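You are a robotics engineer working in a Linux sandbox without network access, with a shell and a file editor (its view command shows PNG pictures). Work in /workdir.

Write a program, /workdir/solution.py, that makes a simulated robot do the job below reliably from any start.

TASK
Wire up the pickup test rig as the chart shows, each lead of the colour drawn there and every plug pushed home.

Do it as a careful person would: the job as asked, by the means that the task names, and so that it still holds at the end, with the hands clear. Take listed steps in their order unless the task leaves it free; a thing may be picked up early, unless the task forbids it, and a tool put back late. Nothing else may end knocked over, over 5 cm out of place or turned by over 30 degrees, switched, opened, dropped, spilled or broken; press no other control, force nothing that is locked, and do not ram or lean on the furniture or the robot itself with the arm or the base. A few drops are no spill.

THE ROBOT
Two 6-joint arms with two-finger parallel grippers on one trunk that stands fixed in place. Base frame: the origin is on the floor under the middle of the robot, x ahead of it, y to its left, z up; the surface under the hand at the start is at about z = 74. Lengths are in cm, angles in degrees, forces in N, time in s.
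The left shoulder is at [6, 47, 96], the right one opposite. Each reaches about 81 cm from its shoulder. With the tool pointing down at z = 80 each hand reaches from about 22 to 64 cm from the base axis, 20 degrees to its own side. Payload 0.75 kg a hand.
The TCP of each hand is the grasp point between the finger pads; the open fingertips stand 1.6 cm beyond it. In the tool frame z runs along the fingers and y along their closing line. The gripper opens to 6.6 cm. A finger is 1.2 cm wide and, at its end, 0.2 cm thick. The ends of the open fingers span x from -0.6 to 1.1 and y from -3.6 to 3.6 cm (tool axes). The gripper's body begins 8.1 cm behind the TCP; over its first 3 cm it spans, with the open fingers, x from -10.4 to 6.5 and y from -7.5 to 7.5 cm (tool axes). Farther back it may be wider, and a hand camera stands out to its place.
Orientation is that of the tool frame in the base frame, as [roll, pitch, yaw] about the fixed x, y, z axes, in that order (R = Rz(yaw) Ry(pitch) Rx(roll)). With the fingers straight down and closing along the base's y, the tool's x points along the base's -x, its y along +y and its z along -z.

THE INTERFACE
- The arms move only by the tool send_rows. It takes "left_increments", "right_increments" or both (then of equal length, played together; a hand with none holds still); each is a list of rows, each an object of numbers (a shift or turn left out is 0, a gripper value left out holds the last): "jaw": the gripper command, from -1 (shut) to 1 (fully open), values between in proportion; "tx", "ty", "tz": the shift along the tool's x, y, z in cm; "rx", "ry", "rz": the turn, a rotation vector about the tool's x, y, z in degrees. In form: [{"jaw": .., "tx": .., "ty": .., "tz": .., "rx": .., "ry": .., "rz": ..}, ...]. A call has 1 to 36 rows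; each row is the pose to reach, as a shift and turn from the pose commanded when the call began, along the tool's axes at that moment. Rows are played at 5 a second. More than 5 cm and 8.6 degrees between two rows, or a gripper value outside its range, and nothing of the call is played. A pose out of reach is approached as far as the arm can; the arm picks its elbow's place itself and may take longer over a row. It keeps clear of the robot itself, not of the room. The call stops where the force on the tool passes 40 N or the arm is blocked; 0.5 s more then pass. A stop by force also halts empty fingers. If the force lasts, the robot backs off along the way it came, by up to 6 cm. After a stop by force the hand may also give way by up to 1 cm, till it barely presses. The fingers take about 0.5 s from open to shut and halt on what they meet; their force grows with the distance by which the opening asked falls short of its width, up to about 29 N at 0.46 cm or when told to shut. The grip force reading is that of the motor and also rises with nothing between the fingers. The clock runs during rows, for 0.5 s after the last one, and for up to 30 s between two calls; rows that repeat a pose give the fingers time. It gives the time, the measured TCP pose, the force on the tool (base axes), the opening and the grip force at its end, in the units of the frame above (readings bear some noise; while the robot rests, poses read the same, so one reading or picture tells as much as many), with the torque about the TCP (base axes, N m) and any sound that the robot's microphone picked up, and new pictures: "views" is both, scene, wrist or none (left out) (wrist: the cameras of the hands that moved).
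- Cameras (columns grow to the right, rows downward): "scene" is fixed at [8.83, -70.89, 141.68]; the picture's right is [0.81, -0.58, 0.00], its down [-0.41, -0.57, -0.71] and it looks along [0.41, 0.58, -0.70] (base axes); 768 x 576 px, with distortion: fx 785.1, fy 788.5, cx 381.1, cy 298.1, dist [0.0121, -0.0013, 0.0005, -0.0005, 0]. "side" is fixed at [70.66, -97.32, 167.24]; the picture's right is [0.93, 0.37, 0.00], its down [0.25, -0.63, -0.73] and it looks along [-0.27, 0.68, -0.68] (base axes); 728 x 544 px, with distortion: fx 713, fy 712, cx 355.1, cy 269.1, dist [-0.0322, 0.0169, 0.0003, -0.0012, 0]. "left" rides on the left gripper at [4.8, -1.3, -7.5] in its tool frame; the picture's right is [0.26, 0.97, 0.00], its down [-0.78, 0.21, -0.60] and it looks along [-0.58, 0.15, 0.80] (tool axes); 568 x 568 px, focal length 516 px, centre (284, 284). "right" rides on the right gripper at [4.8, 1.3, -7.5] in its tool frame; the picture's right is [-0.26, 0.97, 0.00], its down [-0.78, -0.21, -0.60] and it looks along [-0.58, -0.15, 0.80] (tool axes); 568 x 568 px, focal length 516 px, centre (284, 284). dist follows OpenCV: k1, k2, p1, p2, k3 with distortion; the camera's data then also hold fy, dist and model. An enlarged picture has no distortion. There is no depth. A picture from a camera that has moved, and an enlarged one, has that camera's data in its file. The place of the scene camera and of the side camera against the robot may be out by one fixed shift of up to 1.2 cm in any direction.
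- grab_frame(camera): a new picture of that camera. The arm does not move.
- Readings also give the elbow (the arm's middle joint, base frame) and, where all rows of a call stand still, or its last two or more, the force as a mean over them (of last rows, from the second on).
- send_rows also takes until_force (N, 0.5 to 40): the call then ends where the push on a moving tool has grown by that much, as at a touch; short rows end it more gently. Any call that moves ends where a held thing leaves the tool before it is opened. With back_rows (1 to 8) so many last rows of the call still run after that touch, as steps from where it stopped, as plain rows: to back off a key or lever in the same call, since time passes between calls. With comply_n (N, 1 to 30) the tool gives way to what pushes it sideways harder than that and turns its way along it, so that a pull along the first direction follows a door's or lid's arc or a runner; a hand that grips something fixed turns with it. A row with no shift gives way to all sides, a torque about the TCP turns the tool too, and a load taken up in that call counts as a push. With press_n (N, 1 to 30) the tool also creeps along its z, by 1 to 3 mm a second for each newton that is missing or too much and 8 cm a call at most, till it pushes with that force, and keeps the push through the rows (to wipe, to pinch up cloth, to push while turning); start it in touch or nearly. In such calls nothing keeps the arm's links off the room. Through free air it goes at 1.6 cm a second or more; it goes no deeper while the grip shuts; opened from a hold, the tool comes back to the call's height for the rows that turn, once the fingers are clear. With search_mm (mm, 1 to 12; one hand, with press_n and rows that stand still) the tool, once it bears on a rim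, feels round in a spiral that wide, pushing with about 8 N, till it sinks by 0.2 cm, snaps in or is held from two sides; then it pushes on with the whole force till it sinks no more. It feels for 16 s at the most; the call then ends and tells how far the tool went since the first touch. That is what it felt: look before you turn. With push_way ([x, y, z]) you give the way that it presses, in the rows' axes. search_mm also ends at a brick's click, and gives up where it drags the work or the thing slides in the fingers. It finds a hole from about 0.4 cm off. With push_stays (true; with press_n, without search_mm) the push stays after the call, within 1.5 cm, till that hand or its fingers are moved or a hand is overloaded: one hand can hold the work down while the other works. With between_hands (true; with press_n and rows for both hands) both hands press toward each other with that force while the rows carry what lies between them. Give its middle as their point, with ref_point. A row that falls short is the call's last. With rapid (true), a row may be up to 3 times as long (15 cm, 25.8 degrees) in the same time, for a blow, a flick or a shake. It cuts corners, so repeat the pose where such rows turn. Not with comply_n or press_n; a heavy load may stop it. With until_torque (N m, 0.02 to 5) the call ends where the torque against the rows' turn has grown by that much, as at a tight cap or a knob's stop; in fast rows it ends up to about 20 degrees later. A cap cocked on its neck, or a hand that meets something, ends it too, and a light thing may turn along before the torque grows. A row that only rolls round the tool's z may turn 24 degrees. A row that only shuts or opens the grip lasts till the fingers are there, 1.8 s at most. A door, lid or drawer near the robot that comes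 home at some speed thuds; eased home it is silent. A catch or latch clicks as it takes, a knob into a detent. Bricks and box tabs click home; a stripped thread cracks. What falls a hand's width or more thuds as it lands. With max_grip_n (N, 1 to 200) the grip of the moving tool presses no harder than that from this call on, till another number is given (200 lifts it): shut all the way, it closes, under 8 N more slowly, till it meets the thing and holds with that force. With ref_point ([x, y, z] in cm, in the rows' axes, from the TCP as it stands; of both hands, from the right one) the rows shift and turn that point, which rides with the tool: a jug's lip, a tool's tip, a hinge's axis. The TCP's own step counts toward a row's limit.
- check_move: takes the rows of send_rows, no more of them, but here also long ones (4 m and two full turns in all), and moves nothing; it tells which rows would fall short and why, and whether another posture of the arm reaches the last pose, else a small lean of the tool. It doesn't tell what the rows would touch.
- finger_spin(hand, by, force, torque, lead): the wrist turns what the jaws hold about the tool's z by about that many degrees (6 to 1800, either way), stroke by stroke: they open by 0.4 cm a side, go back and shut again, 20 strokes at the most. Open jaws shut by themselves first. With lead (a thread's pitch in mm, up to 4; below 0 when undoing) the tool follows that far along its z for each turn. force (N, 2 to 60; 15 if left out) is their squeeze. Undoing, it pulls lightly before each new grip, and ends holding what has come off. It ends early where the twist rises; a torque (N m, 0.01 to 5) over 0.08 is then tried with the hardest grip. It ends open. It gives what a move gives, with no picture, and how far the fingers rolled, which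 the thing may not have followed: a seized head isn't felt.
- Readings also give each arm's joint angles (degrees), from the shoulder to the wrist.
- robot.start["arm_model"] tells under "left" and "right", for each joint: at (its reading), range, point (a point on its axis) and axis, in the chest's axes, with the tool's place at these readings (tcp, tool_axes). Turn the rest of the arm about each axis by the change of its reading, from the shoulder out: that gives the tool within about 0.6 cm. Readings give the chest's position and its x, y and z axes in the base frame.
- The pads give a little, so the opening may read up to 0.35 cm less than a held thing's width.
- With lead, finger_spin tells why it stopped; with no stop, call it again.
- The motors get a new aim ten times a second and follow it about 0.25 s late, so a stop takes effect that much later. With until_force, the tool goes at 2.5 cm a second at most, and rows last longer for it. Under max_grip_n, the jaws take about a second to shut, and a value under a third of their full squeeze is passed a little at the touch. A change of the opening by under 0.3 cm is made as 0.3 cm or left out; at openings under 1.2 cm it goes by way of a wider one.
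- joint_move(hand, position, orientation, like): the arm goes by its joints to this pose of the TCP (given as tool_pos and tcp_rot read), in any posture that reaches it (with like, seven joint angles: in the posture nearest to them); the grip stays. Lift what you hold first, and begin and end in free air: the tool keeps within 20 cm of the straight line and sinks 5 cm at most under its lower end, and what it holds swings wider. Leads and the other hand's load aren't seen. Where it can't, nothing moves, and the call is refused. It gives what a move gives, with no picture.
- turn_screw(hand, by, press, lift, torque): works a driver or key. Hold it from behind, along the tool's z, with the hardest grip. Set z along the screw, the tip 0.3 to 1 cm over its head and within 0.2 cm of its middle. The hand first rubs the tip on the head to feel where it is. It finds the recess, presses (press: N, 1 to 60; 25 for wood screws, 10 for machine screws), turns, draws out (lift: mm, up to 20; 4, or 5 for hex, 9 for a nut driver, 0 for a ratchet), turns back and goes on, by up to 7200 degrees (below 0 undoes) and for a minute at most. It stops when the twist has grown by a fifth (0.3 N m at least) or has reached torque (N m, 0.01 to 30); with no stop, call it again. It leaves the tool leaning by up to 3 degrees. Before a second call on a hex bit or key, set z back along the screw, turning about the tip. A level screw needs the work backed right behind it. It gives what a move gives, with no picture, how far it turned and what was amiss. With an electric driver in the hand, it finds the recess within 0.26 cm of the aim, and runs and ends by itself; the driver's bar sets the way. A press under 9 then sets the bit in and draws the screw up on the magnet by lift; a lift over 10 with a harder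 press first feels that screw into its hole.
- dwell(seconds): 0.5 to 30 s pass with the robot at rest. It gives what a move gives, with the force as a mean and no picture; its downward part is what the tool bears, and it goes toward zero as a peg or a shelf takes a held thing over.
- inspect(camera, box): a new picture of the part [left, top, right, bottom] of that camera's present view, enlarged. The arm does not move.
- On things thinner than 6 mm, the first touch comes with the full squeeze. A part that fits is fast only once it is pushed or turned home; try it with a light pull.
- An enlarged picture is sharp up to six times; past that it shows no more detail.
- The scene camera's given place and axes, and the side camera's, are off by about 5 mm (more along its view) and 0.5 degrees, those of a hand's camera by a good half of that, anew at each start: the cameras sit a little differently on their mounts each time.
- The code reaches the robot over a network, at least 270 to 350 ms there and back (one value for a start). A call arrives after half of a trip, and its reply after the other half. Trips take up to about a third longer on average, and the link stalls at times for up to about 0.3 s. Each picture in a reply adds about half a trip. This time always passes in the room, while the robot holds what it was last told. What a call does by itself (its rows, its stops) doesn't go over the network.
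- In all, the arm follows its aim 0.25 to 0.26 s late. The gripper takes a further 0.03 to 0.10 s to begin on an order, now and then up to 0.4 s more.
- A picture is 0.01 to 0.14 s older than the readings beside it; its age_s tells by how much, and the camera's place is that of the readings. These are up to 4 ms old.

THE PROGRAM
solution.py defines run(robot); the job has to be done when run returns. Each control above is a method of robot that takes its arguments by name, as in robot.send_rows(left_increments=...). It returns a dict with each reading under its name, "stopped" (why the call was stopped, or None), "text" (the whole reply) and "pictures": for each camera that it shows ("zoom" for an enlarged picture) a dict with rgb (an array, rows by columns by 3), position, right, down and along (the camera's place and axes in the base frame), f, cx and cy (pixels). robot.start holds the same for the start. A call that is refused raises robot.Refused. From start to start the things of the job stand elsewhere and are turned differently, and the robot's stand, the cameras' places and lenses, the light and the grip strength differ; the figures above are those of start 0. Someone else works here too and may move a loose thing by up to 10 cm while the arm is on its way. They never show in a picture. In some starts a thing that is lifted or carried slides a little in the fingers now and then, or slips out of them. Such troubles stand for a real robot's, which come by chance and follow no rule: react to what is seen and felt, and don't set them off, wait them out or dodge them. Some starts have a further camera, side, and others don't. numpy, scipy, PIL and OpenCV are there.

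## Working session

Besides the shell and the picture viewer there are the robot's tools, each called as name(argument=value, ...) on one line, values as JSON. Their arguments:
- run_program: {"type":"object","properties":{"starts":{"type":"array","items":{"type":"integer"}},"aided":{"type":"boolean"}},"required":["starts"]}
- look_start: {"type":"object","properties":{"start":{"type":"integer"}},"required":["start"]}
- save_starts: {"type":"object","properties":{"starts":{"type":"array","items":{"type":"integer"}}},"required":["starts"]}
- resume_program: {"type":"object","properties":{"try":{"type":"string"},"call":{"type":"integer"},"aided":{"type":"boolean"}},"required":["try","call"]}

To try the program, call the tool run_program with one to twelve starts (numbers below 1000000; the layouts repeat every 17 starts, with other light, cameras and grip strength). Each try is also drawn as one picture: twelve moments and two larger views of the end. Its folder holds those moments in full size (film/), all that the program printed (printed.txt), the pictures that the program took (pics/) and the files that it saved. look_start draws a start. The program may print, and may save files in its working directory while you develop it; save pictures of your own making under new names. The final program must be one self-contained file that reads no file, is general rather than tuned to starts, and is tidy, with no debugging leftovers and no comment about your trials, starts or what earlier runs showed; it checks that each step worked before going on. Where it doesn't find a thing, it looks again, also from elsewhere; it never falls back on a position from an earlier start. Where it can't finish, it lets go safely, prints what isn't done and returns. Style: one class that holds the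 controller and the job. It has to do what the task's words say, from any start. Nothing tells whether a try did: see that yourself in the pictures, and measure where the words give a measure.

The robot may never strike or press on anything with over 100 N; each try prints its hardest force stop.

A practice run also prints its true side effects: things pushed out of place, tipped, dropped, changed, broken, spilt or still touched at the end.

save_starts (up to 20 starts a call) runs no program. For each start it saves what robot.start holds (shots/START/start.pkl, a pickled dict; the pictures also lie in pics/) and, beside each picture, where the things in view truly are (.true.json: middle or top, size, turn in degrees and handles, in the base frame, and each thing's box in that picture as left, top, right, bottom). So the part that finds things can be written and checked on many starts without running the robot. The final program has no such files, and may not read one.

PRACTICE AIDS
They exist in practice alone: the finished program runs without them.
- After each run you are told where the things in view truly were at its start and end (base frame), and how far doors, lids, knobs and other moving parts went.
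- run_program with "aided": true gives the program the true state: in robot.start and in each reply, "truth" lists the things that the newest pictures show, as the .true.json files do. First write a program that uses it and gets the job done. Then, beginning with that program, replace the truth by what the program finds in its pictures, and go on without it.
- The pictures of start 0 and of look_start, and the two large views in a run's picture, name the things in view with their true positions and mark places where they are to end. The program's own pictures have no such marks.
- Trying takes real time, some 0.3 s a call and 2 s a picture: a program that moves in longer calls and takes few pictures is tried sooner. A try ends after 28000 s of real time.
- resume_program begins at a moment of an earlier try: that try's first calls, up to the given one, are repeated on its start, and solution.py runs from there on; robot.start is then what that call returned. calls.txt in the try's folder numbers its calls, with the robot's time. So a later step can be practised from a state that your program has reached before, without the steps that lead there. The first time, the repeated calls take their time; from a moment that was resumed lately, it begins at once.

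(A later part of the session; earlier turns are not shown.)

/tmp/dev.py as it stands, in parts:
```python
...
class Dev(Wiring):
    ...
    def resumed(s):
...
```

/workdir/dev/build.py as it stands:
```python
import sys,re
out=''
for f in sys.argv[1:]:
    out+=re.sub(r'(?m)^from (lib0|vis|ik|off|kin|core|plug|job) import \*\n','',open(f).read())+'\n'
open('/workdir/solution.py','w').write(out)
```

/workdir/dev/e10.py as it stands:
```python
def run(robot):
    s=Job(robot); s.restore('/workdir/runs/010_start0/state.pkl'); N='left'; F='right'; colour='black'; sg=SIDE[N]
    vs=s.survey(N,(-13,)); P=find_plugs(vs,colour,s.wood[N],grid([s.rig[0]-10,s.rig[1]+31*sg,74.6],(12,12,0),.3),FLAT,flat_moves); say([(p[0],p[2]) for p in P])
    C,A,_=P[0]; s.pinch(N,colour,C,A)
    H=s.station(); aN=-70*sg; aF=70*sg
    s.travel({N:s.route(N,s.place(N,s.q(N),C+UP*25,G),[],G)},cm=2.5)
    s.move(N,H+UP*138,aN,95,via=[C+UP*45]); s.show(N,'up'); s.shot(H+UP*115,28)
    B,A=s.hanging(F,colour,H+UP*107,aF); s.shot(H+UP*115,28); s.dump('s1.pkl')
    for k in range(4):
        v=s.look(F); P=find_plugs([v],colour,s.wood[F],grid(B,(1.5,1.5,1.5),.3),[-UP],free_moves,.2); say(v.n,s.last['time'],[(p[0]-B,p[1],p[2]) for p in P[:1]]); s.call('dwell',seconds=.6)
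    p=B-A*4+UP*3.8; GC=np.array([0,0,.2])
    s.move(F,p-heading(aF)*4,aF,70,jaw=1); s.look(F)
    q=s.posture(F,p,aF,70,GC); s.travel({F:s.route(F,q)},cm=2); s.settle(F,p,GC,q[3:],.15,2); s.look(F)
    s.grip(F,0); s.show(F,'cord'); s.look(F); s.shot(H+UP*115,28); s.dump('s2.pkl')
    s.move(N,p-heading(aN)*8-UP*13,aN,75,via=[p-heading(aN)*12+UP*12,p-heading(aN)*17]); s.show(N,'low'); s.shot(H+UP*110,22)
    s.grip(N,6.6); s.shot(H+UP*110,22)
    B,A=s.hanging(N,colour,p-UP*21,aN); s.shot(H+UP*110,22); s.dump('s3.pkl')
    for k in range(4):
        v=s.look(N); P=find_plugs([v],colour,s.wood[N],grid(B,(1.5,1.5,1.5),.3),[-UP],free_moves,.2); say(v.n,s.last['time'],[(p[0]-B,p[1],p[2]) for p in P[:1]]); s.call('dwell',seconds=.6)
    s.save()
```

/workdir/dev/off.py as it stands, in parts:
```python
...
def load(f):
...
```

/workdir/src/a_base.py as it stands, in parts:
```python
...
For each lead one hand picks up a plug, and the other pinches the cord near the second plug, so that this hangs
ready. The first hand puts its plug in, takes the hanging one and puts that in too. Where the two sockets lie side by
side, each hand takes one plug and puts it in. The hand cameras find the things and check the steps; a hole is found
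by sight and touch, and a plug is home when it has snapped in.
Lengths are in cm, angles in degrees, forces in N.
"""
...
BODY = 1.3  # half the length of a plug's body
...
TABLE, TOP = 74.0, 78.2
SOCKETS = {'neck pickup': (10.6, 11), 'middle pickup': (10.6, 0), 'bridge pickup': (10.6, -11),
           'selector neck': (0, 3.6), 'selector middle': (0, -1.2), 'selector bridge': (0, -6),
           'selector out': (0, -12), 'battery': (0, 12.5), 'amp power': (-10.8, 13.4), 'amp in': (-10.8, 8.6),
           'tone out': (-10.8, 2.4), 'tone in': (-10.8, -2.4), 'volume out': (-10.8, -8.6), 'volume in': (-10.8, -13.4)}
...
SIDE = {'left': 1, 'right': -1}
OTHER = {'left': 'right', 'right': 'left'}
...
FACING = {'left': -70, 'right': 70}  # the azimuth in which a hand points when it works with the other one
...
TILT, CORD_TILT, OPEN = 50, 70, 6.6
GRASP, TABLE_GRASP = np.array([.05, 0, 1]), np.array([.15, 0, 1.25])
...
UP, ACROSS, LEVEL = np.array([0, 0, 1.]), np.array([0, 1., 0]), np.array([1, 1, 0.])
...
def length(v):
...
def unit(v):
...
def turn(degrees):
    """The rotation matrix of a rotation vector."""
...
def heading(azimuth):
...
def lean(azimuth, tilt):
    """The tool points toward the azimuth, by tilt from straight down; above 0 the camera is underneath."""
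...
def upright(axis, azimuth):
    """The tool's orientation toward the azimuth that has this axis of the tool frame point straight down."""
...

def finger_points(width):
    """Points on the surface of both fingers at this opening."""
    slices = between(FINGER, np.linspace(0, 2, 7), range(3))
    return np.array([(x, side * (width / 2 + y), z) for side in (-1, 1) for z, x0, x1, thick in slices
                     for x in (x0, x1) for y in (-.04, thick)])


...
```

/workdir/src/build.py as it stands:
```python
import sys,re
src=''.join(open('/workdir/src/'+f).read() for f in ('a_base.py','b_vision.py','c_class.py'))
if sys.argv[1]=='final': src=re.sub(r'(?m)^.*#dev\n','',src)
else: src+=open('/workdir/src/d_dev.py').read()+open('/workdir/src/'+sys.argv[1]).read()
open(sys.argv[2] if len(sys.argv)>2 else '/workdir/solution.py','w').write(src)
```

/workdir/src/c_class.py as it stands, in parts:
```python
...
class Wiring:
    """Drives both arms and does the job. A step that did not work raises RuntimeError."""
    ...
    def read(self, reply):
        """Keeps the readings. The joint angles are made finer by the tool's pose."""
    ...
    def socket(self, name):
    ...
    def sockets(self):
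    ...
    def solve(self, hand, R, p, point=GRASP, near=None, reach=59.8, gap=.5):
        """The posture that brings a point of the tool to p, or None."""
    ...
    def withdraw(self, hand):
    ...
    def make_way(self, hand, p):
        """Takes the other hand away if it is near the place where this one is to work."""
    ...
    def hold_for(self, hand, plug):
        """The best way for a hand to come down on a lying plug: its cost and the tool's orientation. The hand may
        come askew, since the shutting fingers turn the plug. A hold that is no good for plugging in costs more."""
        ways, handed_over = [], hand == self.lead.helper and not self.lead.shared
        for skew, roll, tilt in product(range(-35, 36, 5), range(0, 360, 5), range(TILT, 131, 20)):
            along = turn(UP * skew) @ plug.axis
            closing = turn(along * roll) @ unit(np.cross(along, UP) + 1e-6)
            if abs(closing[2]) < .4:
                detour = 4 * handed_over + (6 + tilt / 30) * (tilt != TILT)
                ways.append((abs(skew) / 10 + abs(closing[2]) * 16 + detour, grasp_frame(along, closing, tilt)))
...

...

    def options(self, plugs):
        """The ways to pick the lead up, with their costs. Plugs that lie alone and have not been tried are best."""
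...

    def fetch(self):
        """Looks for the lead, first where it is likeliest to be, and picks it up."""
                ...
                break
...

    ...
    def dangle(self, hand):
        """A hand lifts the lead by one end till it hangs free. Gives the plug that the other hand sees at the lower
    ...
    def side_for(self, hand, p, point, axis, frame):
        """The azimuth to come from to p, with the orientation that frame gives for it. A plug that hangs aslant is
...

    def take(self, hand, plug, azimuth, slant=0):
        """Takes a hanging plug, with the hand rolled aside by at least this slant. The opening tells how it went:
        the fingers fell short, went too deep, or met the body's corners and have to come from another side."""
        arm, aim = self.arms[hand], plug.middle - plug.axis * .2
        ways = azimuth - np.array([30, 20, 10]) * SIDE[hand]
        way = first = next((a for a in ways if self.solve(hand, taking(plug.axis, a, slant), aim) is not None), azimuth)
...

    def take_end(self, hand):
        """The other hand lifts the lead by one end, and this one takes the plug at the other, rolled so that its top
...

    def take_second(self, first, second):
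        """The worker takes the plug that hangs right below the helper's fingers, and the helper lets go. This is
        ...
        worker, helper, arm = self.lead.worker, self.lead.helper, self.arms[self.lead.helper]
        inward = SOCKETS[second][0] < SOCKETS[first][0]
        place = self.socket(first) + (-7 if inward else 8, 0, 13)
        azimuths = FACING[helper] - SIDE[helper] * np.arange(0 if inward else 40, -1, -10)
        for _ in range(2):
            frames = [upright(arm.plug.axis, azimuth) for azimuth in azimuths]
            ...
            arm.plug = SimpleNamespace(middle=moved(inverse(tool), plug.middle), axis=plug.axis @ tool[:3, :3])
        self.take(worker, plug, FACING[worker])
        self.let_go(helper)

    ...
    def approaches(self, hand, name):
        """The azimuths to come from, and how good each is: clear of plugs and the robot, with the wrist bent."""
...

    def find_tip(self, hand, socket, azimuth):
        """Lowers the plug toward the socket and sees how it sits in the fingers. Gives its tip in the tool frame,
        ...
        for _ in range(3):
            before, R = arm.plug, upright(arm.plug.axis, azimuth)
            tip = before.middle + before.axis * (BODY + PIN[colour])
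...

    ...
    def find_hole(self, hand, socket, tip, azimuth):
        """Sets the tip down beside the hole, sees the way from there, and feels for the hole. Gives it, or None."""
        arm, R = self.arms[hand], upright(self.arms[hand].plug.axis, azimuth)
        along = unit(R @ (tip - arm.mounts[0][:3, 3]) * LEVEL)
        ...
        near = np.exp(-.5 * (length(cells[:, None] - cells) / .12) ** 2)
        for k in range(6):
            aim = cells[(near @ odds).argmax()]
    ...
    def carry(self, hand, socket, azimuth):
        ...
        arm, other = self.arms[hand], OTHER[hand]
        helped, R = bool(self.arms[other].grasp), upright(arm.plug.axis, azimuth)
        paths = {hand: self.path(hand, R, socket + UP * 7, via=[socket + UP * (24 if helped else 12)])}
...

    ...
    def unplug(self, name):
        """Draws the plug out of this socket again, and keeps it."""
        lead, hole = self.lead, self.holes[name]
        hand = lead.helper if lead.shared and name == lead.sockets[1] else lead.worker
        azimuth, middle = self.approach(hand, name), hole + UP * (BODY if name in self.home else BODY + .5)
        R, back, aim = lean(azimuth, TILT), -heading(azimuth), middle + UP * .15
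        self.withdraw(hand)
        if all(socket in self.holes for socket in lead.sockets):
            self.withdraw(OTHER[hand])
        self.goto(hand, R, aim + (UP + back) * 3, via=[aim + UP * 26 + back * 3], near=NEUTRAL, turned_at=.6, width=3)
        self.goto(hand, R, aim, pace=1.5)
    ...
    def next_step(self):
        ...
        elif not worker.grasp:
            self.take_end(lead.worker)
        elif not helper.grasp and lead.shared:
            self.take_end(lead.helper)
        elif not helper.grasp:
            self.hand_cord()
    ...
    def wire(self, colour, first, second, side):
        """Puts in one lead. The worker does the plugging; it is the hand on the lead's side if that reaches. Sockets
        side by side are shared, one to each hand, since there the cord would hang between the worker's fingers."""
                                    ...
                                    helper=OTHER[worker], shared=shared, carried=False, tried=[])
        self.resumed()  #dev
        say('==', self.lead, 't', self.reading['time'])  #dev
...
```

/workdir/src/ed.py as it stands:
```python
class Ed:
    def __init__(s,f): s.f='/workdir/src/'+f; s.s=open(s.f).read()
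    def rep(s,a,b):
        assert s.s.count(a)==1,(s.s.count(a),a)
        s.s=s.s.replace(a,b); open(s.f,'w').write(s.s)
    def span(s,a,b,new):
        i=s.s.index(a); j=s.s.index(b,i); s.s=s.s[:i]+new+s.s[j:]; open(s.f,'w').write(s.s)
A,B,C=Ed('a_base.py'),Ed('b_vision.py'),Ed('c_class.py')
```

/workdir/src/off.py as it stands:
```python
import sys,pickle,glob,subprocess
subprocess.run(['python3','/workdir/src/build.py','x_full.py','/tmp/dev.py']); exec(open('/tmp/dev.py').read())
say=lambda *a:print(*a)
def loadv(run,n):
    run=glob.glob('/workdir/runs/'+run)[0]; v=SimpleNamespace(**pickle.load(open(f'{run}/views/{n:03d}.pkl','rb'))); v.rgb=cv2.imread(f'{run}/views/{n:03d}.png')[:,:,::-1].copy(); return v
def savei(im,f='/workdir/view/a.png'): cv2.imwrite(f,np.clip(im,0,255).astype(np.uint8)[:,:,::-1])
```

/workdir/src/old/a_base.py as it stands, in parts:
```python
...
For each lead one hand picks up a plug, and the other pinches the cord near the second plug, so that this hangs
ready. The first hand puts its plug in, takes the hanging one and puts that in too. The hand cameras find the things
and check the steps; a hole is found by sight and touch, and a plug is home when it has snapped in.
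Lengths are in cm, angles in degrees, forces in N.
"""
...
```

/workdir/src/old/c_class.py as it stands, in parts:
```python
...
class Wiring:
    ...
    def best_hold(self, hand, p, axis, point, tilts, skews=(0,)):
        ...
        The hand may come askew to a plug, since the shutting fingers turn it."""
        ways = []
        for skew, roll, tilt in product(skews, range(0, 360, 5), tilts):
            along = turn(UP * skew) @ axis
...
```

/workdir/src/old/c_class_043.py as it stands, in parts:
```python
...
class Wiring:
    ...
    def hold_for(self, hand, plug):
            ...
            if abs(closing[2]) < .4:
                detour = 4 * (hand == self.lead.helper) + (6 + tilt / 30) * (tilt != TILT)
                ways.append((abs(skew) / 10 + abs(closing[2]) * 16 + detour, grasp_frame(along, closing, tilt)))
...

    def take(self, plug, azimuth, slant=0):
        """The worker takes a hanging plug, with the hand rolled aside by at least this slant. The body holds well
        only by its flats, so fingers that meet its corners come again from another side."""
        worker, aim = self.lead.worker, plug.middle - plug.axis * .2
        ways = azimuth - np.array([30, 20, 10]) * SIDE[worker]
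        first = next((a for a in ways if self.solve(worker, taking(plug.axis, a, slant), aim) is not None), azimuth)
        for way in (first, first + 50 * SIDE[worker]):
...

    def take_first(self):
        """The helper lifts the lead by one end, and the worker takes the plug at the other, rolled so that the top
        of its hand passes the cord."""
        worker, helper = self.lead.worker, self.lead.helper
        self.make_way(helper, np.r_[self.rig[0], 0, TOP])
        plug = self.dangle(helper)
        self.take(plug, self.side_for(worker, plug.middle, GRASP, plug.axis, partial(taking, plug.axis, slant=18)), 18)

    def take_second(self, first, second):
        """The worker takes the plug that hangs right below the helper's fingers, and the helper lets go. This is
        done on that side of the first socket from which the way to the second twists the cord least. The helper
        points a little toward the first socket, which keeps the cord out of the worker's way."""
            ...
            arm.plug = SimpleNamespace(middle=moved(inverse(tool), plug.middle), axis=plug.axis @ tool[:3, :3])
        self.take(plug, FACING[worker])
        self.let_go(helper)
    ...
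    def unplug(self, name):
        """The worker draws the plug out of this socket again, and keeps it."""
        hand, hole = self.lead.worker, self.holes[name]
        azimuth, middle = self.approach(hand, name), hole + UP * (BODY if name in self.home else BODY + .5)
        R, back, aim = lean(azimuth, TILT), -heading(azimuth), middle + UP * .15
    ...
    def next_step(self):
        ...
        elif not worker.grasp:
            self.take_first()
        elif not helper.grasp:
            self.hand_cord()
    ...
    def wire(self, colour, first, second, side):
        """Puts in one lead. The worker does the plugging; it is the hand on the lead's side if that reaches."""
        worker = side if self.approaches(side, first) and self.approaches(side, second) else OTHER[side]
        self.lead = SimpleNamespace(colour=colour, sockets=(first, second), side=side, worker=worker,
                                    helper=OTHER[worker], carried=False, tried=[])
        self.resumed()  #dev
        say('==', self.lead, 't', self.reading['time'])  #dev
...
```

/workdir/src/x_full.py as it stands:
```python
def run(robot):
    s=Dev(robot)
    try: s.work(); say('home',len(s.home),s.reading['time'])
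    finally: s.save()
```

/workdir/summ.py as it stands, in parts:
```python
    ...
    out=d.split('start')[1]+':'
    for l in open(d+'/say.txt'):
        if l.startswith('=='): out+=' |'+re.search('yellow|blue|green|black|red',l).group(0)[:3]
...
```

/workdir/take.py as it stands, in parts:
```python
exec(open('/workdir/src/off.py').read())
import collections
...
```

```bash
cd /workdir/src; cp c_class.py old/c_class_044.py; cp a_base.py old/a_base_044.py; python3 - <<'E'
from ed import *
A.rep('''ready. The first hand puts its plug in, takes the hanging one and puts that in too. Where the two sockets lie side by
side, each hand takes one plug and puts it in. The hand cameras find the things and check the steps; a hole is found
by sight and touch, and a plug is home when it has snapped in.
''','''ready. The first hand puts its plug in, takes the hanging one and puts that in too. The hand cameras find the things
and check the steps; a hole is found by sight and touch, and a plug is home when it has snapped in.
''')
A.rep('''def finger_points(width):''','''def inward(first, second):
    """Whether the second socket lies nearer to the robot than the first."""
    return SOCKETS[second][0] < SOCKETS[first][0]


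def finger_points(width):''')
C.rep("        ways, handed_over = [], hand == self.lead.helper and not self.lead.shared\n","        ways = []\n")
C.rep("detour = 4 * handed_over +","detour = 4 * (hand == self.lead.helper) +")
C.span("    def options(self, plugs):","    def fetch(self):",'''    def bends_wrongly(self, plug, plugs):
        """A cord keeps the bend that it lay in. Tells whether, with this plug in the first socket, the cord would bend
        away from the place where the worker is to take the second plug."""
        wrong_side = np.cross(plug.axis, UP) * SIDE[self.lead.worker] * (1 if inward(*self.lead.sockets) else -1)
        return any(length(plug.middle + wrong_side * 4 - other.middle) < 2.5 and other.score > plug.score - .1
                   for other in plugs)

    def options(self, plugs):
        """The ways to pick the lead up, with their costs. Plugs that lie alone and have not been tried are best."""
        for plug, hand in product(plugs, SIDE):
            crowd = sum(2 * max(0, 2.6 - length(plug.middle - other.middle)) for other in plugs if other is not plug)
            tries = sum(length(plug.middle - p) < 1.2 for p in self.lead.tried)
            twisted = hand == self.lead.worker and self.bends_wrongly(plug, plugs)
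            cost = self.hold_for(hand, plug)[0] + crowd + 4 * tries + 3 * twisted - 15 * plug.score
            if cost < np.inf:
                yield SimpleNamespace(cost=cost, tries=tries, hand=hand, plug=plug)

''')
C.rep('''    def take(self, hand, plug, azimuth, slant=0):
        """Takes a hanging plug, with the hand rolled aside by at least this slant. The opening tells how it went:
        the fingers fell short, went too deep, or met the body's corners and have to come from another side."""
        arm, aim = self.arms[hand], plug.middle - plug.axis * .2
''','''    def take(self, plug, azimuth, slant=0):
        """The worker takes a hanging plug, with the hand rolled aside by at least this slant. The opening tells how it
        went: the fingers fell short, went too deep, or met the body's corners and have to come from another side."""
        hand = self.lead.worker
        arm, aim = self.arms[hand], plug.middle - plug.axis * .2
''')
C.span("    def take_end(self, hand):","    def take_second(",'''    def take_first(self):
        """The helper lifts the lead by one end, and the worker takes the plug at the other, rolled so that the top
        of its hand passes the cord. Hanging so long, the plug gives way a little to the fingers."""
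        worker, helper = self.lead.worker, self.lead.helper
        self.make_way(helper, np.r_[self.rig[0], 0, TOP])
        plug = self.dangle(helper)
        azimuth = self.side_for(worker, plug.middle, GRASP, plug.axis, partial(taking, plug.axis, slant=18))
        plug.middle = plug.middle + heading(azimuth) * .2
        self.take(plug, azimuth, 18)

''')
C.rep('''        inward = SOCKETS[second][0] < SOCKETS[first][0]
        place = self.socket(first) + (-7 if inward else 8, 0, 13)
        azimuths = FACING[helper] - SIDE[helper] * np.arange(0 if inward else 40, -1, -10)
''','''        ahead, swivel = (-7, 0) if inward(first, second) else (8, 40)
        place = self.socket(first) + (ahead, 0, 13)
        azimuths = FACING[helper] - SIDE[helper] * np.arange(swivel, -1, -10)
''')
C.rep("self.take(worker, plug, FACING[worker])","self.take(plug, FACING[worker])")
C.rep('''    def find_tip(self, hand, socket, azimuth):''','''    def standing(self, hand, socket, azimuth):
        """The tool's orientation in which its plug stands upright in the socket, or as nearly so as the arm reaches."""
        plug = self.arms[hand].plug
        frames = [upright(plug.axis, azimuth) @ turn(ACROSS * -back) for back in range(7)]
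        return next((R for R in frames if self.solve(hand, R, socket + UP * BODY, plug.middle, reach=59.6) is not None),
                    frames[0])

    def find_tip(self, hand, socket, azimuth):''')
C.rep("before, R = arm.plug, upright(arm.plug.axis, azimuth)","before, R = arm.plug, self.standing(hand, socket, azimuth)")
C.rep("arm, R = self.arms[hand], upright(self.arms[hand].plug.axis, azimuth)","arm, R = self.arms[hand], self.standing(hand, socket, azimuth)")
C.rep("helped, R = bool(self.arms[other].grasp), upright(arm.plug.axis, azimuth)","helped, R = bool(self.arms[other].grasp), self.standing(hand, socket, azimuth)")
C.rep("for k in range(6):","for k in range(4):")
C.rep('''        """Draws the plug out of this socket again, and keeps it."""
        lead, hole = self.lead, self.holes[name]
        hand = lead.helper if lead.shared and name == lead.sockets[1] else lead.worker
''','''        """The worker draws the plug out of this socket again, and keeps it."""
        lead, hand, hole = self.lead, self.lead.worker, self.holes[name]
''')
C.rep('''        R, back, aim = lean(azimuth, TILT), -heading(azimuth), middle + UP * .15
        self.withdraw(hand)
''','''        R, back, aim = lean(azimuth, TILT), -heading(azimuth), middle + UP * .15
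        if self.solve(hand, R, aim + (UP + back) * 3) is None:
            back = UP
        self.withdraw(hand)
''')
C.rep('''            self.take_end(lead.worker)
        elif not helper.grasp and lead.shared:
            self.take_end(lead.helper)
''','''            self.take_first()
''')
C.span('''        """Puts in one lead. The worker does''',"        self.resumed()  #dev",'''        """Puts in one lead. The worker does the plugging; it is the hand on the lead's side if that reaches."""
        worker = side if self.approaches(side, first) and self.approaches(side, second) else OTHER[side]
        self.lead = SimpleNamespace(colour=colour, sockets=(first, second), side=side, worker=worker,
                                    helper=OTHER[worker], carried=False, tried=[])
''')
E
grep -n "shared\|take_end" *.py | head; cat > /tmp/opt2.py <<'E'
exec(open('/workdir/src/off.py').read())
import re,sys,collections
g=collections.defaultdict(list)
for d in sorted(sum((glob.glob(f'runs/{r}_start*') for r in sys.argv[1:]),[])):
    txt=open(d+'/say.txt').read()
    for part in txt.split('\n==')[1:]:
        sock=re.search(r"sockets=\('([a-z ]+)'",part).group(1)
        call=int(re.search(r' step .* call (\d+)',part).group(1))
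        S=pickle.load(open(f'{d}/states/{call:04d}.pkl','rb'))
        w=Wiring.__new__(Wiring); w.__dict__.update(S)
        l=[l for l in part.split('\n') if l.startswith('  found')][0]
        ps=[SimpleNamespace(middle=np.array(a.split(),float),axis=unit(np.array(b.split(),float)),score=float(c)) for a,b,c in re.findall(r'\(\[([^]]*)\] \[([^]]*)\] ([\d.]+)\)',l.replace(',',''))]
        ps.sort(key=lambda p:p.middle[0])
        g[sock].append(''.join('x' if w.bends_wrongly(p,ps) else 'o' for p in ps))
for k,v in g.items(): print(k,' '.join(v))
E
cd /workdir; python3 /tmp/opt2.py 043 044 2>&1 | cut -c1-200
```

```text
middle pickup ox ox ox ox ox ox ox ox ox ox ox ox ox ox ox ox ox xo ox ox ox ox ox ox
neck pickup ox ox ox ox ox ox ox ox ox ox ox ox ox ox ox ox ox ox ox ox ox oo ox ox
bridge pickup ox ox ox ox ox ox ox ox ox ox ox ox ox ox ox ox ox ox ox ox ox ox ox ox
tone out xo xo xo xo xo xo xo xo xo xo xo xo oox ox ox ox ox ox oox ox ox ox xox ox
tone in xoxo xoxo ooxoxo xoxo xoxo xoxo xoxo ooxxxo xxxo xxxo xoxo xoxo oxox oxox ooxxx oxox oxox oxox oxox oxox oxox oxox oxox oxox
selector out ox ox ooox ox ox ox ox ooox ox ox ox ox ox oox ox ox ox ox ox ox ox ox
battery ox ox ox ox ox ox ox ox ox ox ox ox ox ox ox ox ox ox ox ox ox ox
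```

```bash
cd /workdir/src; python3 build.py x_full.py; python3 -m py_compile /workdir/solution.py && echo ok
```

```text
ok
```

run_program(starts=[35,38,45,46,47,48,49,50,53,58,59,68], aided=true)

```text
start 35: the program ran to its end; ended at 2323 s after 779 calls; force stops 0; side effects: none; picture: runs/045_start35/film.png
truly, at the start (base frame, cm): blue lead middle [57.3, 31.0, 74.3]; blue plug middle [56.3, 21.5, 74.6], turned 118.0 degrees; blue plug middle [52.5, 22.7, 74.6], turned 29.0 degrees; yellow lead middle [43.5, 31.1, 74.3]; yellow plug middle [47.7, 22.5, 74.6], turned 104.0 degrees; yellow plug middle [43.9, 21.6, 74.6], turned 75.0 degrees; red lead middle [40.2, 35.1, 74.4]; red plug middle [40.1, 26.0, 74.6], turned -171.0 degrees; red plug middle [36.0, 26.6, 74.6], turned 161.0 degrees; black lead middle [26.1, 33.8, 74.3]; black plug middle [27.6, 24.3, 74.6], turned 135.0 degrees; black plug middle [23.6, 24.5, 74.6], turned 117.0 degrees; green lead middle [52.3, -34.1, 74.3]; green plug middle [53.3, -24.6, 74.6], turned 54.0 degrees; green plug middle [49.3, -25.0, 74.6], turned 141.0 degrees; black lead middle [39.6, -37.0, 74.3]
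truly, at the end (base frame, cm): blue lead middle [47.6, 3.0, 86.6]; blue plug middle [41.1, 2.1, 79.3], turned 72.0 degrees; blue plug middle [51.7, 9.5, 79.3], turned 105.0 degrees; yellow lead middle [46.7, -5.0, 87.1]; yellow plug middle [41.1, -2.7, 79.3], turned 75.0 degrees; yellow plug middle [51.7, -1.5, 79.3], turned 103.0 degrees; red lead middle [35.3, 9.2, 87.4]; red plug middle [30.3, 11.9, 79.5], turned 103.0 degrees; red plug middle [41.1, 11.0, 79.5], turned 104.0 degrees; black lead middle [27.8, 5.7, 86.7]; black plug middle [30.3, 0.9, 79.3], turned 83.0 degrees; black plug middle [30.3, 7.1, 79.3], turned 91.0 degrees; green lead middle [46.8, -7.9, 87.5]; green plug middle [41.1, -7.5, 79.3], turned 61.0 degrees; green plug middle [51.7, -12.5, 79.3], turned 73.0 degrees; black lead middle [28.6, -8.5, 87.3]
black lead: the plug has turned in the fingers
red lead: the plug has turned in the fingers

start 38: the program ran to its end; ended at 1681 s after 572 calls; force stops 0; side effects: none; picture: runs/045_start38/film.png
truly, at the start (base frame, cm): blue lead middle [54.0, 39.6, 74.3]; blue plug middle [55.3, 30.2, 74.6], turned 132.0 degrees; blue plug middle [51.3, 30.5, 74.6], turned 43.0 degrees; yellow lead middle [44.7, 37.1, 74.3]; yellow plug middle [47.8, 28.1, 74.6], turned 121.0 degrees; yellow plug middle [43.8, 27.6, 74.6], turned 130.0 degrees; red lead middle [35.0, 34.1, 74.3]; red plug middle [38.1, 25.3, 74.6], turned 148.0 degrees; red plug middle [34.1, 24.8, 74.6], turned 143.0 degrees; black lead middle [24.2, 33.9, 74.3]; black plug middle [27.6, 24.9, 74.6], turned 147.0 degrees; black plug middle [23.7, 24.3, 74.6], turned 128.0 degrees; green lead middle [52.7, -28.3, 74.3]; green plug middle [52.7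, -18.8, 74.6], turned 60.0 degrees; green plug middle [48.8, -19.6, 74.6], turned 147.0 degrees; black lead middle [46.7, -28.6, 74.3]
truly, at the end (base frame, cm): blue lead middle [47.4, 8.3, 87.0]; blue plug middle [41.1, 7.1, 79.3], turned 102.0 degrees; blue plug middle [51.7, 14.5, 79.3], turned 110.0 degrees; yellow lead middle [46.7, -0.3, 86.8]; yellow plug middle [41.1, 2.3, 79.3], turned 84.0 degrees; yellow plug middle [51.7, 3.5, 79.3], turned 107.0 degrees; red lead middle [35.8, 14.8, 87.9]; red plug middle [30.3, 16.9, 79.5], turned 118.0 degrees; red plug middle [41.1, 16.0, 79.5], turned 104.0 degrees; black lead middle [28.2, 10.6, 87.1]; black plug middle [30.3, 5.9, 79.3], turned 87.0 degrees; black plug middle [30.3, 12.1, 79.3], turned 95.0 degrees; green lead middle [47.0, -2.6, 87.2]; green plug middle [41.1, -2.5, 79.3], turned 78.0 degrees; green plug middle [51.7, -7.5, 79.3], turned 71.0 degrees; black lead middle [28.2, -3.6, 86.9]

start 45: the program ran to its end; ended at 1791 s after 589 calls; force stops 0; side effects: none; picture: runs/045_start45/film.png
truly, at the start (base frame, cm): blue lead middle [72.2, 29.6, 74.3]; blue plug middle [68.4, 20.8, 74.6], turned 101.0 degrees; blue plug middle [65.2, 23.1, 74.6], turned 12.0 degrees; yellow lead middle [56.2, 34.8, 74.3]; yellow plug middle [59.7, 25.9, 74.6], turned 124.0 degrees; yellow plug middle [55.8, 25.3, 74.6], turned 132.0 degrees; red lead middle [46.7, 33.2, 74.3]; red plug middle [51.3, 25.2, 74.6], turned 158.0 degrees; red plug middle [47.5, 23.9, 74.6], turned 154.0 degrees; black lead middle [39.2, 31.1, 74.3]; black plug middle [38.8, 21.6, 74.6], turned 124.0 degrees; black plug middle [34.9, 22.6, 74.6], turned 107.0 degrees; green lead middle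 [65.3, -37.2, 74.3]; green plug middle [62.7, -28.0, 74.6], turned 76.0 degrees; green plug middle [59.2, -29.9, 74.6], turned 163.0 degrees; black lead middle [53.2, -33.7, 74.3]
truly, at the end (base frame, cm): blue lead middle [57.7, 3.2, 86.9]; blue plug middle [51.1, 2.1, 79.3], turned 107.0 degrees; blue plug middle [61.7, 9.5, 79.3], turned 109.0 degrees; yellow lead middle [57.1, -4.1, 87.7]; yellow plug middle [51.1, -2.7, 79.3], turned 101.0 degrees; yellow plug middle [61.7, -1.5, 79.3], turned 128.0 degrees; red lead middle [45.6, 9.8, 87.8]; red plug middle [40.3, 11.9, 79.5], turned 103.0 degrees; red plug middle [51.1, 11.0, 79.5], turned 111.0 degrees; black lead middle [37.9, 5.3, 87.0]; black plug middle [40.3, 0.9, 79.3], turned 96.0 degrees; black plug middle [40.3, 7.1, 79.3], turned 100.0 degrees; green lead middle [57.1, -7.3, 87.0]; green plug middle [51.1, -7.5, 79.3], turned 77.0 degrees; green plug middle [61.7, -12.5, 79.3], turned 73.0 degrees; black lead middle [38.2, -10.0, 84.9]

start 46: the program ran to its end; ended at 2482 s after 849 calls; force stops 1, the hardest at 40 N; side effects: none; picture: runs/045_start46/film.png
truly, at the start (base frame, cm): blue lead middle [73.4, 41.3, 74.3]; blue plug middle [70.4, 32.3, 74.6], turned 105.0 degrees; blue plug middle [66.9, 34.3, 74.6], turned 16.0 degrees; yellow lead middle [61.4, 42.2, 74.3]; yellow plug middle [58.7, 33.0, 74.6], turned 86.0 degrees; yellow plug middle [55.2, 34.9, 74.6], turned 95.0 degrees; red lead middle [46.8, 44.3, 74.3]; red plug middle [50.2, 35.6, 74.6], turned 149.0 degrees; red plug middle [46.2, 35.0, 74.6], turned 145.0 degrees; black lead middle [35.1, 44.6, 74.3]; black plug middle [38.3, 35.6, 74.6], turned 146.0 degrees; black plug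 middle [34.4, 35.0, 74.6], turned 127.0 degrees; green lead middle [59.3, -29.1, 74.3]; green plug middle [63.0, -20.3, 74.6], turned 37.0 degrees; green plug middle [59.1, -19.6, 74.6], turned 124.0 degrees; black lead middle [50.6, -24.2, 74.3]
truly, at the end (base frame, cm): blue lead middle [57.4, 13.1, 86.8]; blue plug middle [51.1, 12.1, 79.3], turned 105.0 degrees; blue plug middle [61.7, 19.5, 79.3], turned 109.0 degrees; yellow lead middle [56.9, 4.8, 87.0]; yellow plug middle [51.1, 7.3, 79.3], turned 108.0 degrees; yellow plug middle [61.7, 8.5, 79.3], turned 109.0 degrees; red lead middle [47.5, 14.3, 82.0]; red plug middle [41.2, 20.0, 78.9], turned -173.0 degrees; red plug middle [51.1, 21.0, 79.5], turned 110.0 degrees; black lead middle [37.9, 16.8, 85.3]; black plug middle [40.3, 10.9, 79.3], turned 103.0 degrees; black plug middle [40.3, 17.1, 79.3], turned 36.0 degrees; green lead middle [57.1, 2.5, 87.2]; green plug middle [51.1, 2.5, 79.3], turned 79.0 degrees; green plug middle [61.7, -2.5, 79.3], turned 70.0 degrees; black lead middle [45.2, -1.5, 87.0]
blue lead: stopped in row 1 (left hand): the force on the tool passed its limit at 40 N (the readings are from after the stop); the commanded pose is now the measured one
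black lead: the plug has turned in the fingers
red lead: the plug has turned in the fingers
red lead: the plug does not snap into amp power
red lead: the left hand does not have the plug

start 47: the program ran to its end; ended at 1680 s after 563 calls; force stops 5, the hardest at 56 N; side effects: tr power lead b is still touched; tr volume lead is still touched; picture: runs/045_start47/film.png
truly, at the start (base frame, cm): blue lead middle [62.6, 37.2, 74.3]; blue plug middle [62.2, 27.6, 74.6], turned 121.0 degrees; blue plug middle [58.3, 28.7, 74.6], turned 32.0 degrees; yellow lead middle [52.2, 34.5, 74.3]; yellow plug middle [54.4, 25.2, 74.6], turned 116.0 degrees; yellow plug middle [50.4, 25.1, 74.6], turned 124.0 degrees; red lead middle [40.9, 39.1, 74.3]; red plug middle [45.7, 31.2, 74.6], turned 152.0 degrees; red plug middle [41.9, 29.8, 74.6], turned 59.0 degrees; black lead middle [34.1, 37.4, 74.3]; black plug middle [34.6, 27.8, 74.6], turned 133.0 degrees; black plug middle [30.7, 28.5, 74.6], turned 128.0 degrees; green lead middle [55.0, -31.0, 74.3]; green plug middle [56.6, -21.6, 74.6], turned 50.0 degrees; green plug middle [52.6, -21.8, 74.6], turned 138.0 degrees; black lead middle [47.7, -30.0, 74.3]
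truly, at the end (base frame, cm): blue lead middle [51.3, 7.4, 85.3]; blue plug middle [46.1, 7.1, 79.3], turned 99.0 degrees; blue plug middle [56.7, 14.5, 79.3], turned 106.0 degrees; yellow lead middle [51.3, -1.3, 85.8]; yellow plug middle [46.1, 2.3, 79.3], turned 95.0 degrees; yellow plug middle [56.7, 3.5, 79.3], turned 103.0 degrees; red lead middle [41.3, 0.8, 119.5]; red plug middle [42.7, 1.5, 110.2], turned -39.0 degrees; red plug middle [39.9, 4.8, 121.2], turned 111.0 degrees; black lead middle [31.6, 10.5, 85.5]; black plug middle [35.3, 5.9, 79.3], turned 88.0 degrees; black plug middle [35.3, 12.1, 79.3], turned 104.0 degrees; green lead middle [50.8, -2.1, 86.2]; green plug middle [46.1, -2.5, 79.3], turned 74.0 degrees; green plug middle [56.7, -7.5, 79.3], turned 70.0 degrees; black lead middle [29.5, -4.7, 87.4]
red lead: stopped in row 6 (right hand): the arm was blocked; the commanded pose is now the measured one
red lead: stopped in row 7 (right hand): the force on the tool passed its limit at 44 N (the readings are from after the stop); the commanded pose is now the measured one
red lead: stopped in row 7 (right hand): the force on the tool passed its limit at 51 N (the readings are from after the stop); the commanded pose is now the measured one
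red lead: stopped in row 7 (right hand): the force on the tool passed its limit at 54 N (the readings are from after the stop); the commanded pose is now the measured one
red lead: stopped in row 16 (right hand): the force on the tool passed its limit at 56 N (the readings are from after the stop); the commanded pose is now the measured one

start 48: the program ran to its end; ended at 1753 s after 600 calls; force stops 0; side effects: none; picture: runs/045_start48/film.png
truly, at the start (base frame, cm): blue lead middle [59.1, 29.5, 74.3]; blue plug middle [58.8, 20.0, 74.6], turned 122.0 degrees; blue plug middle [54.9, 20.9, 74.6], turned 33.0 degrees; yellow lead middle [44.6, 33.9, 74.3]; yellow plug middle [46.7, 24.6, 74.6], turned 115.0 degrees; yellow plug middle [42.7, 24.5, 74.6], turned 124.0 degrees; red lead middle [34.6, 34.7, 74.4]; red plug middle [38.8, 26.0, 74.6], turned 26.0 degrees; red plug middle [34.9, 26.0, 74.6], turned 36.0 degrees; black lead middle [30.0, 34.4, 74.4]; black plug middle [31.3, 25.4, 74.6], turned -104.0 degrees; black plug middle [27.6, 24.8, 74.6], turned 153.0 degrees; green lead middle [51.4, -38.6, 74.3]; green plug middle [53.8, -29.4, 74.6], turned 46.0 degrees; green plug middle [49.8, -29.3, 74.6], turned 133.0 degrees; black lead middle [35.4, -33.2, 74.3]
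truly, at the end (base frame, cm): blue lead middle [47.5, 3.2, 86.9]; blue plug middle [41.1, 2.1, 79.3], turned 92.0 degrees; blue plug middle [51.7, 9.5, 79.3], turned 109.0 degrees; yellow lead middle [46.7, -5.2, 87.0]; yellow plug middle [41.1, -2.7, 79.3], turned 94.0 degrees; yellow plug middle [51.7, -1.5, 79.3], turned 102.0 degrees; red lead middle [35.6, 9.7, 87.8]; red plug middle [30.3, 11.9, 79.5], turned 95.0 degrees; red plug middle [41.1, 11.0, 79.5], turned 103.0 degrees; black lead middle [28.0, 5.8, 86.6]; black plug middle [30.3, 0.9, 79.3], turned 86.0 degrees; black plug middle [30.3, 7.1, 79.3], turned 87.0 degrees; green lead middle [46.9, -7.7, 87.3]; green plug middle [41.1, -7.5, 79.3], turned 87.0 degrees; green plug middle [51.7, -12.5, 79.3], turned 74.0 degrees; black lead middle [28.5, -10.1, 85.2]

start 49: the program ran to its end; ended at 2181 s after 732 calls; force stops 1, the hardest at 40 N; side effects: none; picture: runs/045_start49/film.png
truly, at the start (base frame, cm): blue lead middle [63.3, 40.7, 74.3]; blue plug middle [68.6, 32.8, 74.6], turned 158.0 degrees; blue plug middle [64.9, 31.3, 74.6], turned 69.0 degrees; yellow lead middle [54.4, 41.6, 74.3]; yellow plug middle [57.0, 32.4, 74.6], turned 121.0 degrees; yellow plug middle [53.0, 32.2, 74.6], turned 128.0 degrees; red lead middle [47.7, 40.9, 74.3]; red plug middle [48.5, 31.7, 74.6], turned 133.0 degrees; red plug middle [44.6, 32.1, 74.6], turned 129.0 degrees; black lead middle [36.3, 42.6, 74.3]; black plug middle [37.7, 33.1, 74.6], turned 134.0 degrees; black plug middle [33.7, 33.4, 74.6], turned 116.0 degrees; green lead middle [61.4, -26.0, 74.3]; green plug middle [65.0, -17.2, 74.6], turned 38.0 degrees; green plug middle [61.0, -16.5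, 74.6], turned 126.0 degrees; black lead middle [47.6, -22.5, 74.4]
truly, at the end (base frame, cm): blue lead middle [57.6, 13.1, 86.7]; blue plug middle [51.1, 12.1, 79.3], turned 108.0 degrees; blue plug middle [61.7, 19.5, 79.3], turned 107.0 degrees; yellow lead middle [56.9, 4.9, 87.0]; yellow plug middle [51.1, 7.3, 79.4], turned 88.0 degrees; yellow plug middle [61.7, 8.5, 79.3], turned 109.0 degrees; red lead middle [46.0, 19.7, 87.9]; red plug middle [40.4, 21.9, 79.5], turned 125.0 degrees; red plug middle [51.1, 21.1, 79.5], turned 108.0 degrees; black lead middle [40.9, 15.0, 84.9]; black plug middle [40.3, 10.9, 79.3], turned 14.0 degrees; black plug middle [40.3, 17.1, 79.3], turned -69.0 degrees; green lead middle [56.9, 2.2, 87.4]; green plug middle [51.1, 2.5, 79.3], turned 82.0 degrees; green plug middle [61.7, -2.5, 79.3], turned 70.0 degrees; black lead middle [38.6, -0.2, 85.0]
black lead: the plug has turned in the fingers
black lead: no plug hangs there
black lead: no plug hangs there
black lead: the cord is caught

start 50: the program ran to its end; ended at 1846 s after 605 calls; force stops 0; side effects: none; picture: runs/045_start50/film.png
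truly, at the start (base frame, cm): blue lead middle [63.9, 37.6, 74.3]; blue plug middle [63.1, 28.1, 74.6], turned 119.0 degrees; blue plug middle [59.3, 29.2, 74.6], turned 30.0 degrees; yellow lead middle [52.7, 35.7, 74.3]; yellow plug middle [54.4, 26.3, 74.6], turned 113.0 degrees; yellow plug middle [50.4, 26.4, 74.6], turned 122.0 degrees; red lead middle [44.6, 35.5, 74.3]; red plug middle [46.1, 26.3, 74.6], turned 137.0 degrees; red plug middle [42.1, 26.5, 74.6], turned 133.0 degrees; black lead middle [31.0, 39.2, 74.3]; black plug middle [34.3, 30.2, 74.6], turned 147.0 degrees; black plug middle [30.3, 29.6, 74.6], turned 128.0 degrees; green lead middle [51.8, -35.8, 75.3]; green plug middle [56.5, -27.6, 74.6], turned -178.0 degrees; green plug middle [53.1, -27.3, 74.7], turned 83.0 degrees; black lead middle [44.7, -29.3, 74.3]
truly, at the end (base frame, cm): blue lead middle [52.5, 8.1, 86.8]; blue plug middle [46.1, 7.1, 79.3], turned 89.0 degrees; blue plug middle [56.7, 14.5, 79.3], turned 111.0 degrees; yellow lead middle [51.6, 0.4, 87.5]; yellow plug middle [46.1, 2.3, 79.3], turned 88.0 degrees; yellow plug middle [56.7, 3.5, 79.3], turned 108.0 degrees; red lead middle [40.8, 14.8, 87.9]; red plug middle [35.3, 16.9, 79.5], turned 108.0 degrees; red plug middle [46.1, 16.0, 79.5], turned 111.0 degrees; black lead middle [33.2, 10.7, 86.8]; black plug middle [35.3, 5.9, 79.3], turned 95.0 degrees; black plug middle [35.3, 12.1, 79.3], turned 95.0 degrees; green lead middle [49.1, -4.7, 83.8]; green plug middle [56.7, -7.5, 79.3], turned -107.0 degrees; green plug middle [46.1, -2.5, 79.3], turned 81.0 degrees; black lead middle [33.7, -5.2, 84.9]
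green lead: the right hand does not have the plug

start 53: the program ran to its end; ended at 1952 s after 642 calls; force stops 0; side effects: none; picture: runs/045_start53/film.png
truly, at the start (base frame, cm): blue lead middle [68.8, 31.9, 74.3]; blue plug middle [71.6, 22.8, 74.6], turned 141.0 degrees; blue plug middle [67.7, 22.4, 74.6], turned 52.0 degrees; yellow lead middle [55.7, 32.7, 74.3]; yellow plug middle [56.8, 22.7, 74.6], turned 35.0 degrees; yellow plug middle [52.3, 24.2, 74.6], turned 132.0 degrees; red lead middle [48.3, 30.3, 74.3]; red plug middle [49.7, 21.4, 74.6], turned 144.0 degrees; red plug middle [45.6, 21.1, 74.6], turned 31.0 degrees; black lead middle [34.4, 31.6, 74.3]; black plug middle [36.9, 22.4, 74.6], turned 142.0 degrees; black plug middle [33.0, 22.1, 74.6], turned 123.0 degrees; green lead middle [61.7, -37.1, 74.3]; green plug middle [62.3, -27.6, 74.6], turned 56.0 degrees; green plug middle [58.4, -28.2, 74.6], turned 144.0 degrees; black lead middle [50.8, -34.9, 74.3]
truly, at the end (base frame, cm): blue lead middle [57.9, 3.2, 86.8]; blue plug middle [51.1, 2.1, 79.3], turned 114.0 degrees; blue plug middle [61.7, 9.5, 79.3], turned 110.0 degrees; yellow lead middle [56.8, 1.1, 86.2]; yellow plug middle [61.7, -1.5, 79.3], turned -20.0 degrees; yellow plug middle [51.1, -2.7, 79.3], turned 108.0 degrees; red lead middle [45.7, 8.9, 87.3]; red plug middle [40.3, 11.9, 79.5], turned 99.0 degrees; red plug middle [51.1, 11.0, 79.5], turned 111.0 degrees; black lead middle [38.9, 4.9, 87.8]; black plug middle [40.3, 0.9, 79.3], turned 97.0 degrees; black plug middle [40.3, 7.1, 79.3], turned 104.0 degrees; green lead middle [57.0, -7.3, 87.0]; green plug middle [51.1, -7.5, 79.3], turned 89.0 degrees; green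 plug middle [61.7, -12.5, 79.3], turned 73.0 degrees; black lead middle [39.4, -8.1, 87.8]
red lead: the plug has turned in the fingers

start 58: the program ran to its end; ended at 1878 s after 626 calls; force stops 0; side effects: tr bridge lead b is still touched; tr bridge lead is still touched; picture: runs/045_start58/film.png
truly, at the start (base frame, cm): blue lead middle [67.1, 43.4, 74.3]; blue plug middle [70.0, 34.3, 74.6], turned 142.0 degrees; blue plug middle [66.1, 33.9, 74.6], turned 53.0 degrees; yellow lead middle [54.4, 39.9, 74.3]; yellow plug middle [58.9, 31.5, 74.6], turned 150.0 degrees; yellow plug middle [55.0, 30.3, 74.6], turned 156.0 degrees; red lead middle [51.8, 42.2, 74.5]; red plug middle [50.7, 32.9, 74.6], turned -174.0 degrees; red plug middle [47.0, 34.4, 74.6], turned 159.0 degrees; black lead middle [35.5, 44.9, 74.3]; black plug middle [41.4, 37.4, 74.6], turned 164.0 degrees; black plug middle [37.8, 35.6, 74.6], turned 145.0 degrees; green lead middle [68.1, -22.8, 74.3]; green plug middle [67.9, -13.3, 74.6], turned 61.0 degrees; green plug middle [64.1, -14.2, 74.6], turned 148.0 degrees; black lead middle [61.4, -23.9, 74.3]
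truly, at the end (base frame, cm): blue lead middle [57.2, 13.0, 86.7]; blue plug middle [51.1, 12.1, 79.3], turned 109.0 degrees; blue plug middle [61.7, 19.5, 79.3], turned 108.0 degrees; yellow lead middle [54.9, 4.0, 81.3]; yellow plug middle [51.1, 7.3, 79.3], turned 106.0 degrees; yellow plug middle [61.7, 8.5, 79.3], turned 108.0 degrees; red lead middle [50.2, 42.6, 75.8]; red plug middle [49.7, 33.3, 74.8], turned 178.0 degrees; red plug middle [46.2, 34.6, 74.6], turned 161.0 degrees; black lead middle [35.5, 44.9, 74.3]; black plug middle [41.4, 37.4, 74.6], turned 164.0 degrees; black plug middle [37.8, 35.6, 74.6], turned 145.0 degrees; green lead middle [58.2, -0.2, 86.9]; green plug middle [61.7, -2.5, 79.3], turned 156.0 degrees; green plug middle [51.1, 2.5, 79.6], turned 79.0 degrees; black lead middle [60.5, -24.5, 74.3]
green lead: the plug has turned in the fingers
green lead: the plug has turned in the fingers
green lead: the plug has turned in the fingers
green lead: the left hand does not have the plug
green lead: the plug does not snap into selector bridge

start 59: the program ran to its end; ended at 1662 s after 555 calls; force stops 0; side effects: none; picture: runs/045_start59/film.png
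truly, at the start (base frame, cm): blue lead middle [56.1, 32.7, 74.3]; blue plug middle [56.0, 23.2, 74.6], turned 123.0 degrees; blue plug middle [52.1, 24.0, 74.6], turned 34.0 degrees; yellow lead middle [45.4, 34.1, 74.3]; yellow plug middle [47.1, 24.7, 74.6], turned 112.0 degrees; yellow plug middle [43.1, 24.8, 74.6], turned 121.0 degrees; red lead middle [36.0, 30.4, 74.3]; red plug middle [38.8, 21.6, 74.6], turned 145.0 degrees; red plug middle [34.8, 21.2, 74.6], turned 141.0 degrees; black lead middle [25.4, 33.2, 74.3]; black plug middle [28.8, 24.3, 74.6], turned 147.0 degrees; black plug middle [24.9, 23.7, 74.6], turned 128.0 degrees; green lead middle [58.6, -32.2, 74.3]; green plug middle [55.0, -23.4, 74.6], turned 82.0 degrees; green plug middle [51.7, -25.6, 74.6], turned 170.0 degrees; black lead middle [45.3, -33.5, 74.3]
truly, at the end (base frame, cm): blue lead middle [47.5, 3.2, 86.9]; blue plug middle [41.1, 2.1, 79.3], turned 92.0 degrees; blue plug middle [51.7, 9.5, 79.3], turned 105.0 degrees; yellow lead middle [46.8, -5.2, 86.9]; yellow plug middle [41.1, -2.7, 79.3], turned 89.0 degrees; yellow plug middle [51.7, -1.5, 79.3], turned 102.0 degrees; red lead middle [35.6, 9.7, 87.8]; red plug middle [30.3, 11.9, 79.5], turned 98.0 degrees; red plug middle [41.1, 11.0, 79.5], turned 103.0 degrees; black lead middle [28.2, 5.7, 87.0]; black plug middle [30.3, 0.9, 79.3], turned 87.0 degrees; black plug middle [30.3, 7.1, 79.3], turned 89.0 degrees; green lead middle [46.9, -7.6, 87.2]; green plug middle [41.1, -7.5, 79.3], turned 79.0 degrees; green plug middle [51.7, -12.5, 79.3], turned 74.0 degrees; black lead middle [28.0, -8.6, 86.8]

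start 68: the program ran to its end; ended at 1704 s after 554 calls; force stops 0; side effects: none; picture: runs/045_start68/film.png
truly, at the start (base frame, cm): blue lead middle [56.1, 25.7, 74.3]; blue plug middle [57.3, 16.3, 74.6], turned 131.0 degrees; blue plug middle [53.3, 16.6, 74.6], turned 42.0 degrees; yellow lead middle [49.8, 27.4, 74.3]; yellow plug middle [48.3, 18.0, 74.6], turned 95.0 degrees; yellow plug middle [44.5, 19.4, 74.6], turned 102.0 degrees; red lead middle [38.0, 26.2, 74.3]; red plug middle [38.4, 16.9, 74.6], turned 130.0 degrees; red plug middle [34.5, 17.6, 74.6], turned 126.0 degrees; black lead middle [24.3, 25.5, 74.3]; black plug middle [26.7, 16.2, 74.6], turned 141.0 degrees; black plug middle [22.7, 16.1, 74.6], turned 122.0 degrees; green lead middle [58.6, -40.0, 74.3]; green plug middle [54.9, -31.2, 74.6], turned 82.0 degrees; green plug middle [51.7, -33.5, 74.6], turned 170.0 degrees; black lead middle [44.2, -41.9, 74.3]
truly, at the end (base frame, cm): blue lead middle [47.6, -1.7, 86.9]; blue plug middle [41.1, -2.9, 79.3], turned 97.0 degrees; blue plug middle [51.7, 4.5, 79.3], turned 107.0 degrees; yellow lead middle [46.8, -10.3, 86.9]; yellow plug middle [41.1, -7.7, 79.3], turned 95.0 degrees; yellow plug middle [51.7, -6.5, 79.3], turned 105.0 degrees; red lead middle [35.4, 4.4, 87.6]; red plug middle [30.3, 6.9, 79.5], turned 91.0 degrees; red plug middle [41.1, 6.0, 79.5], turned 100.0 degrees; black lead middle [28.5, 0.8, 87.0]; black plug middle [30.3, -4.1, 79.3], turned 86.0 degrees; black plug middle [30.3, 2.1, 79.3], turned 82.0 degrees; green lead middle [47.0, -12.7, 87.3]; green plug middle [41.1, -12.5, 79.3], turned 70.0 degrees; green plug middle [51.7, -17.5, 79.3], turned 69.0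 degrees; black lead middle [35.6, -17.7, 87.9]
```

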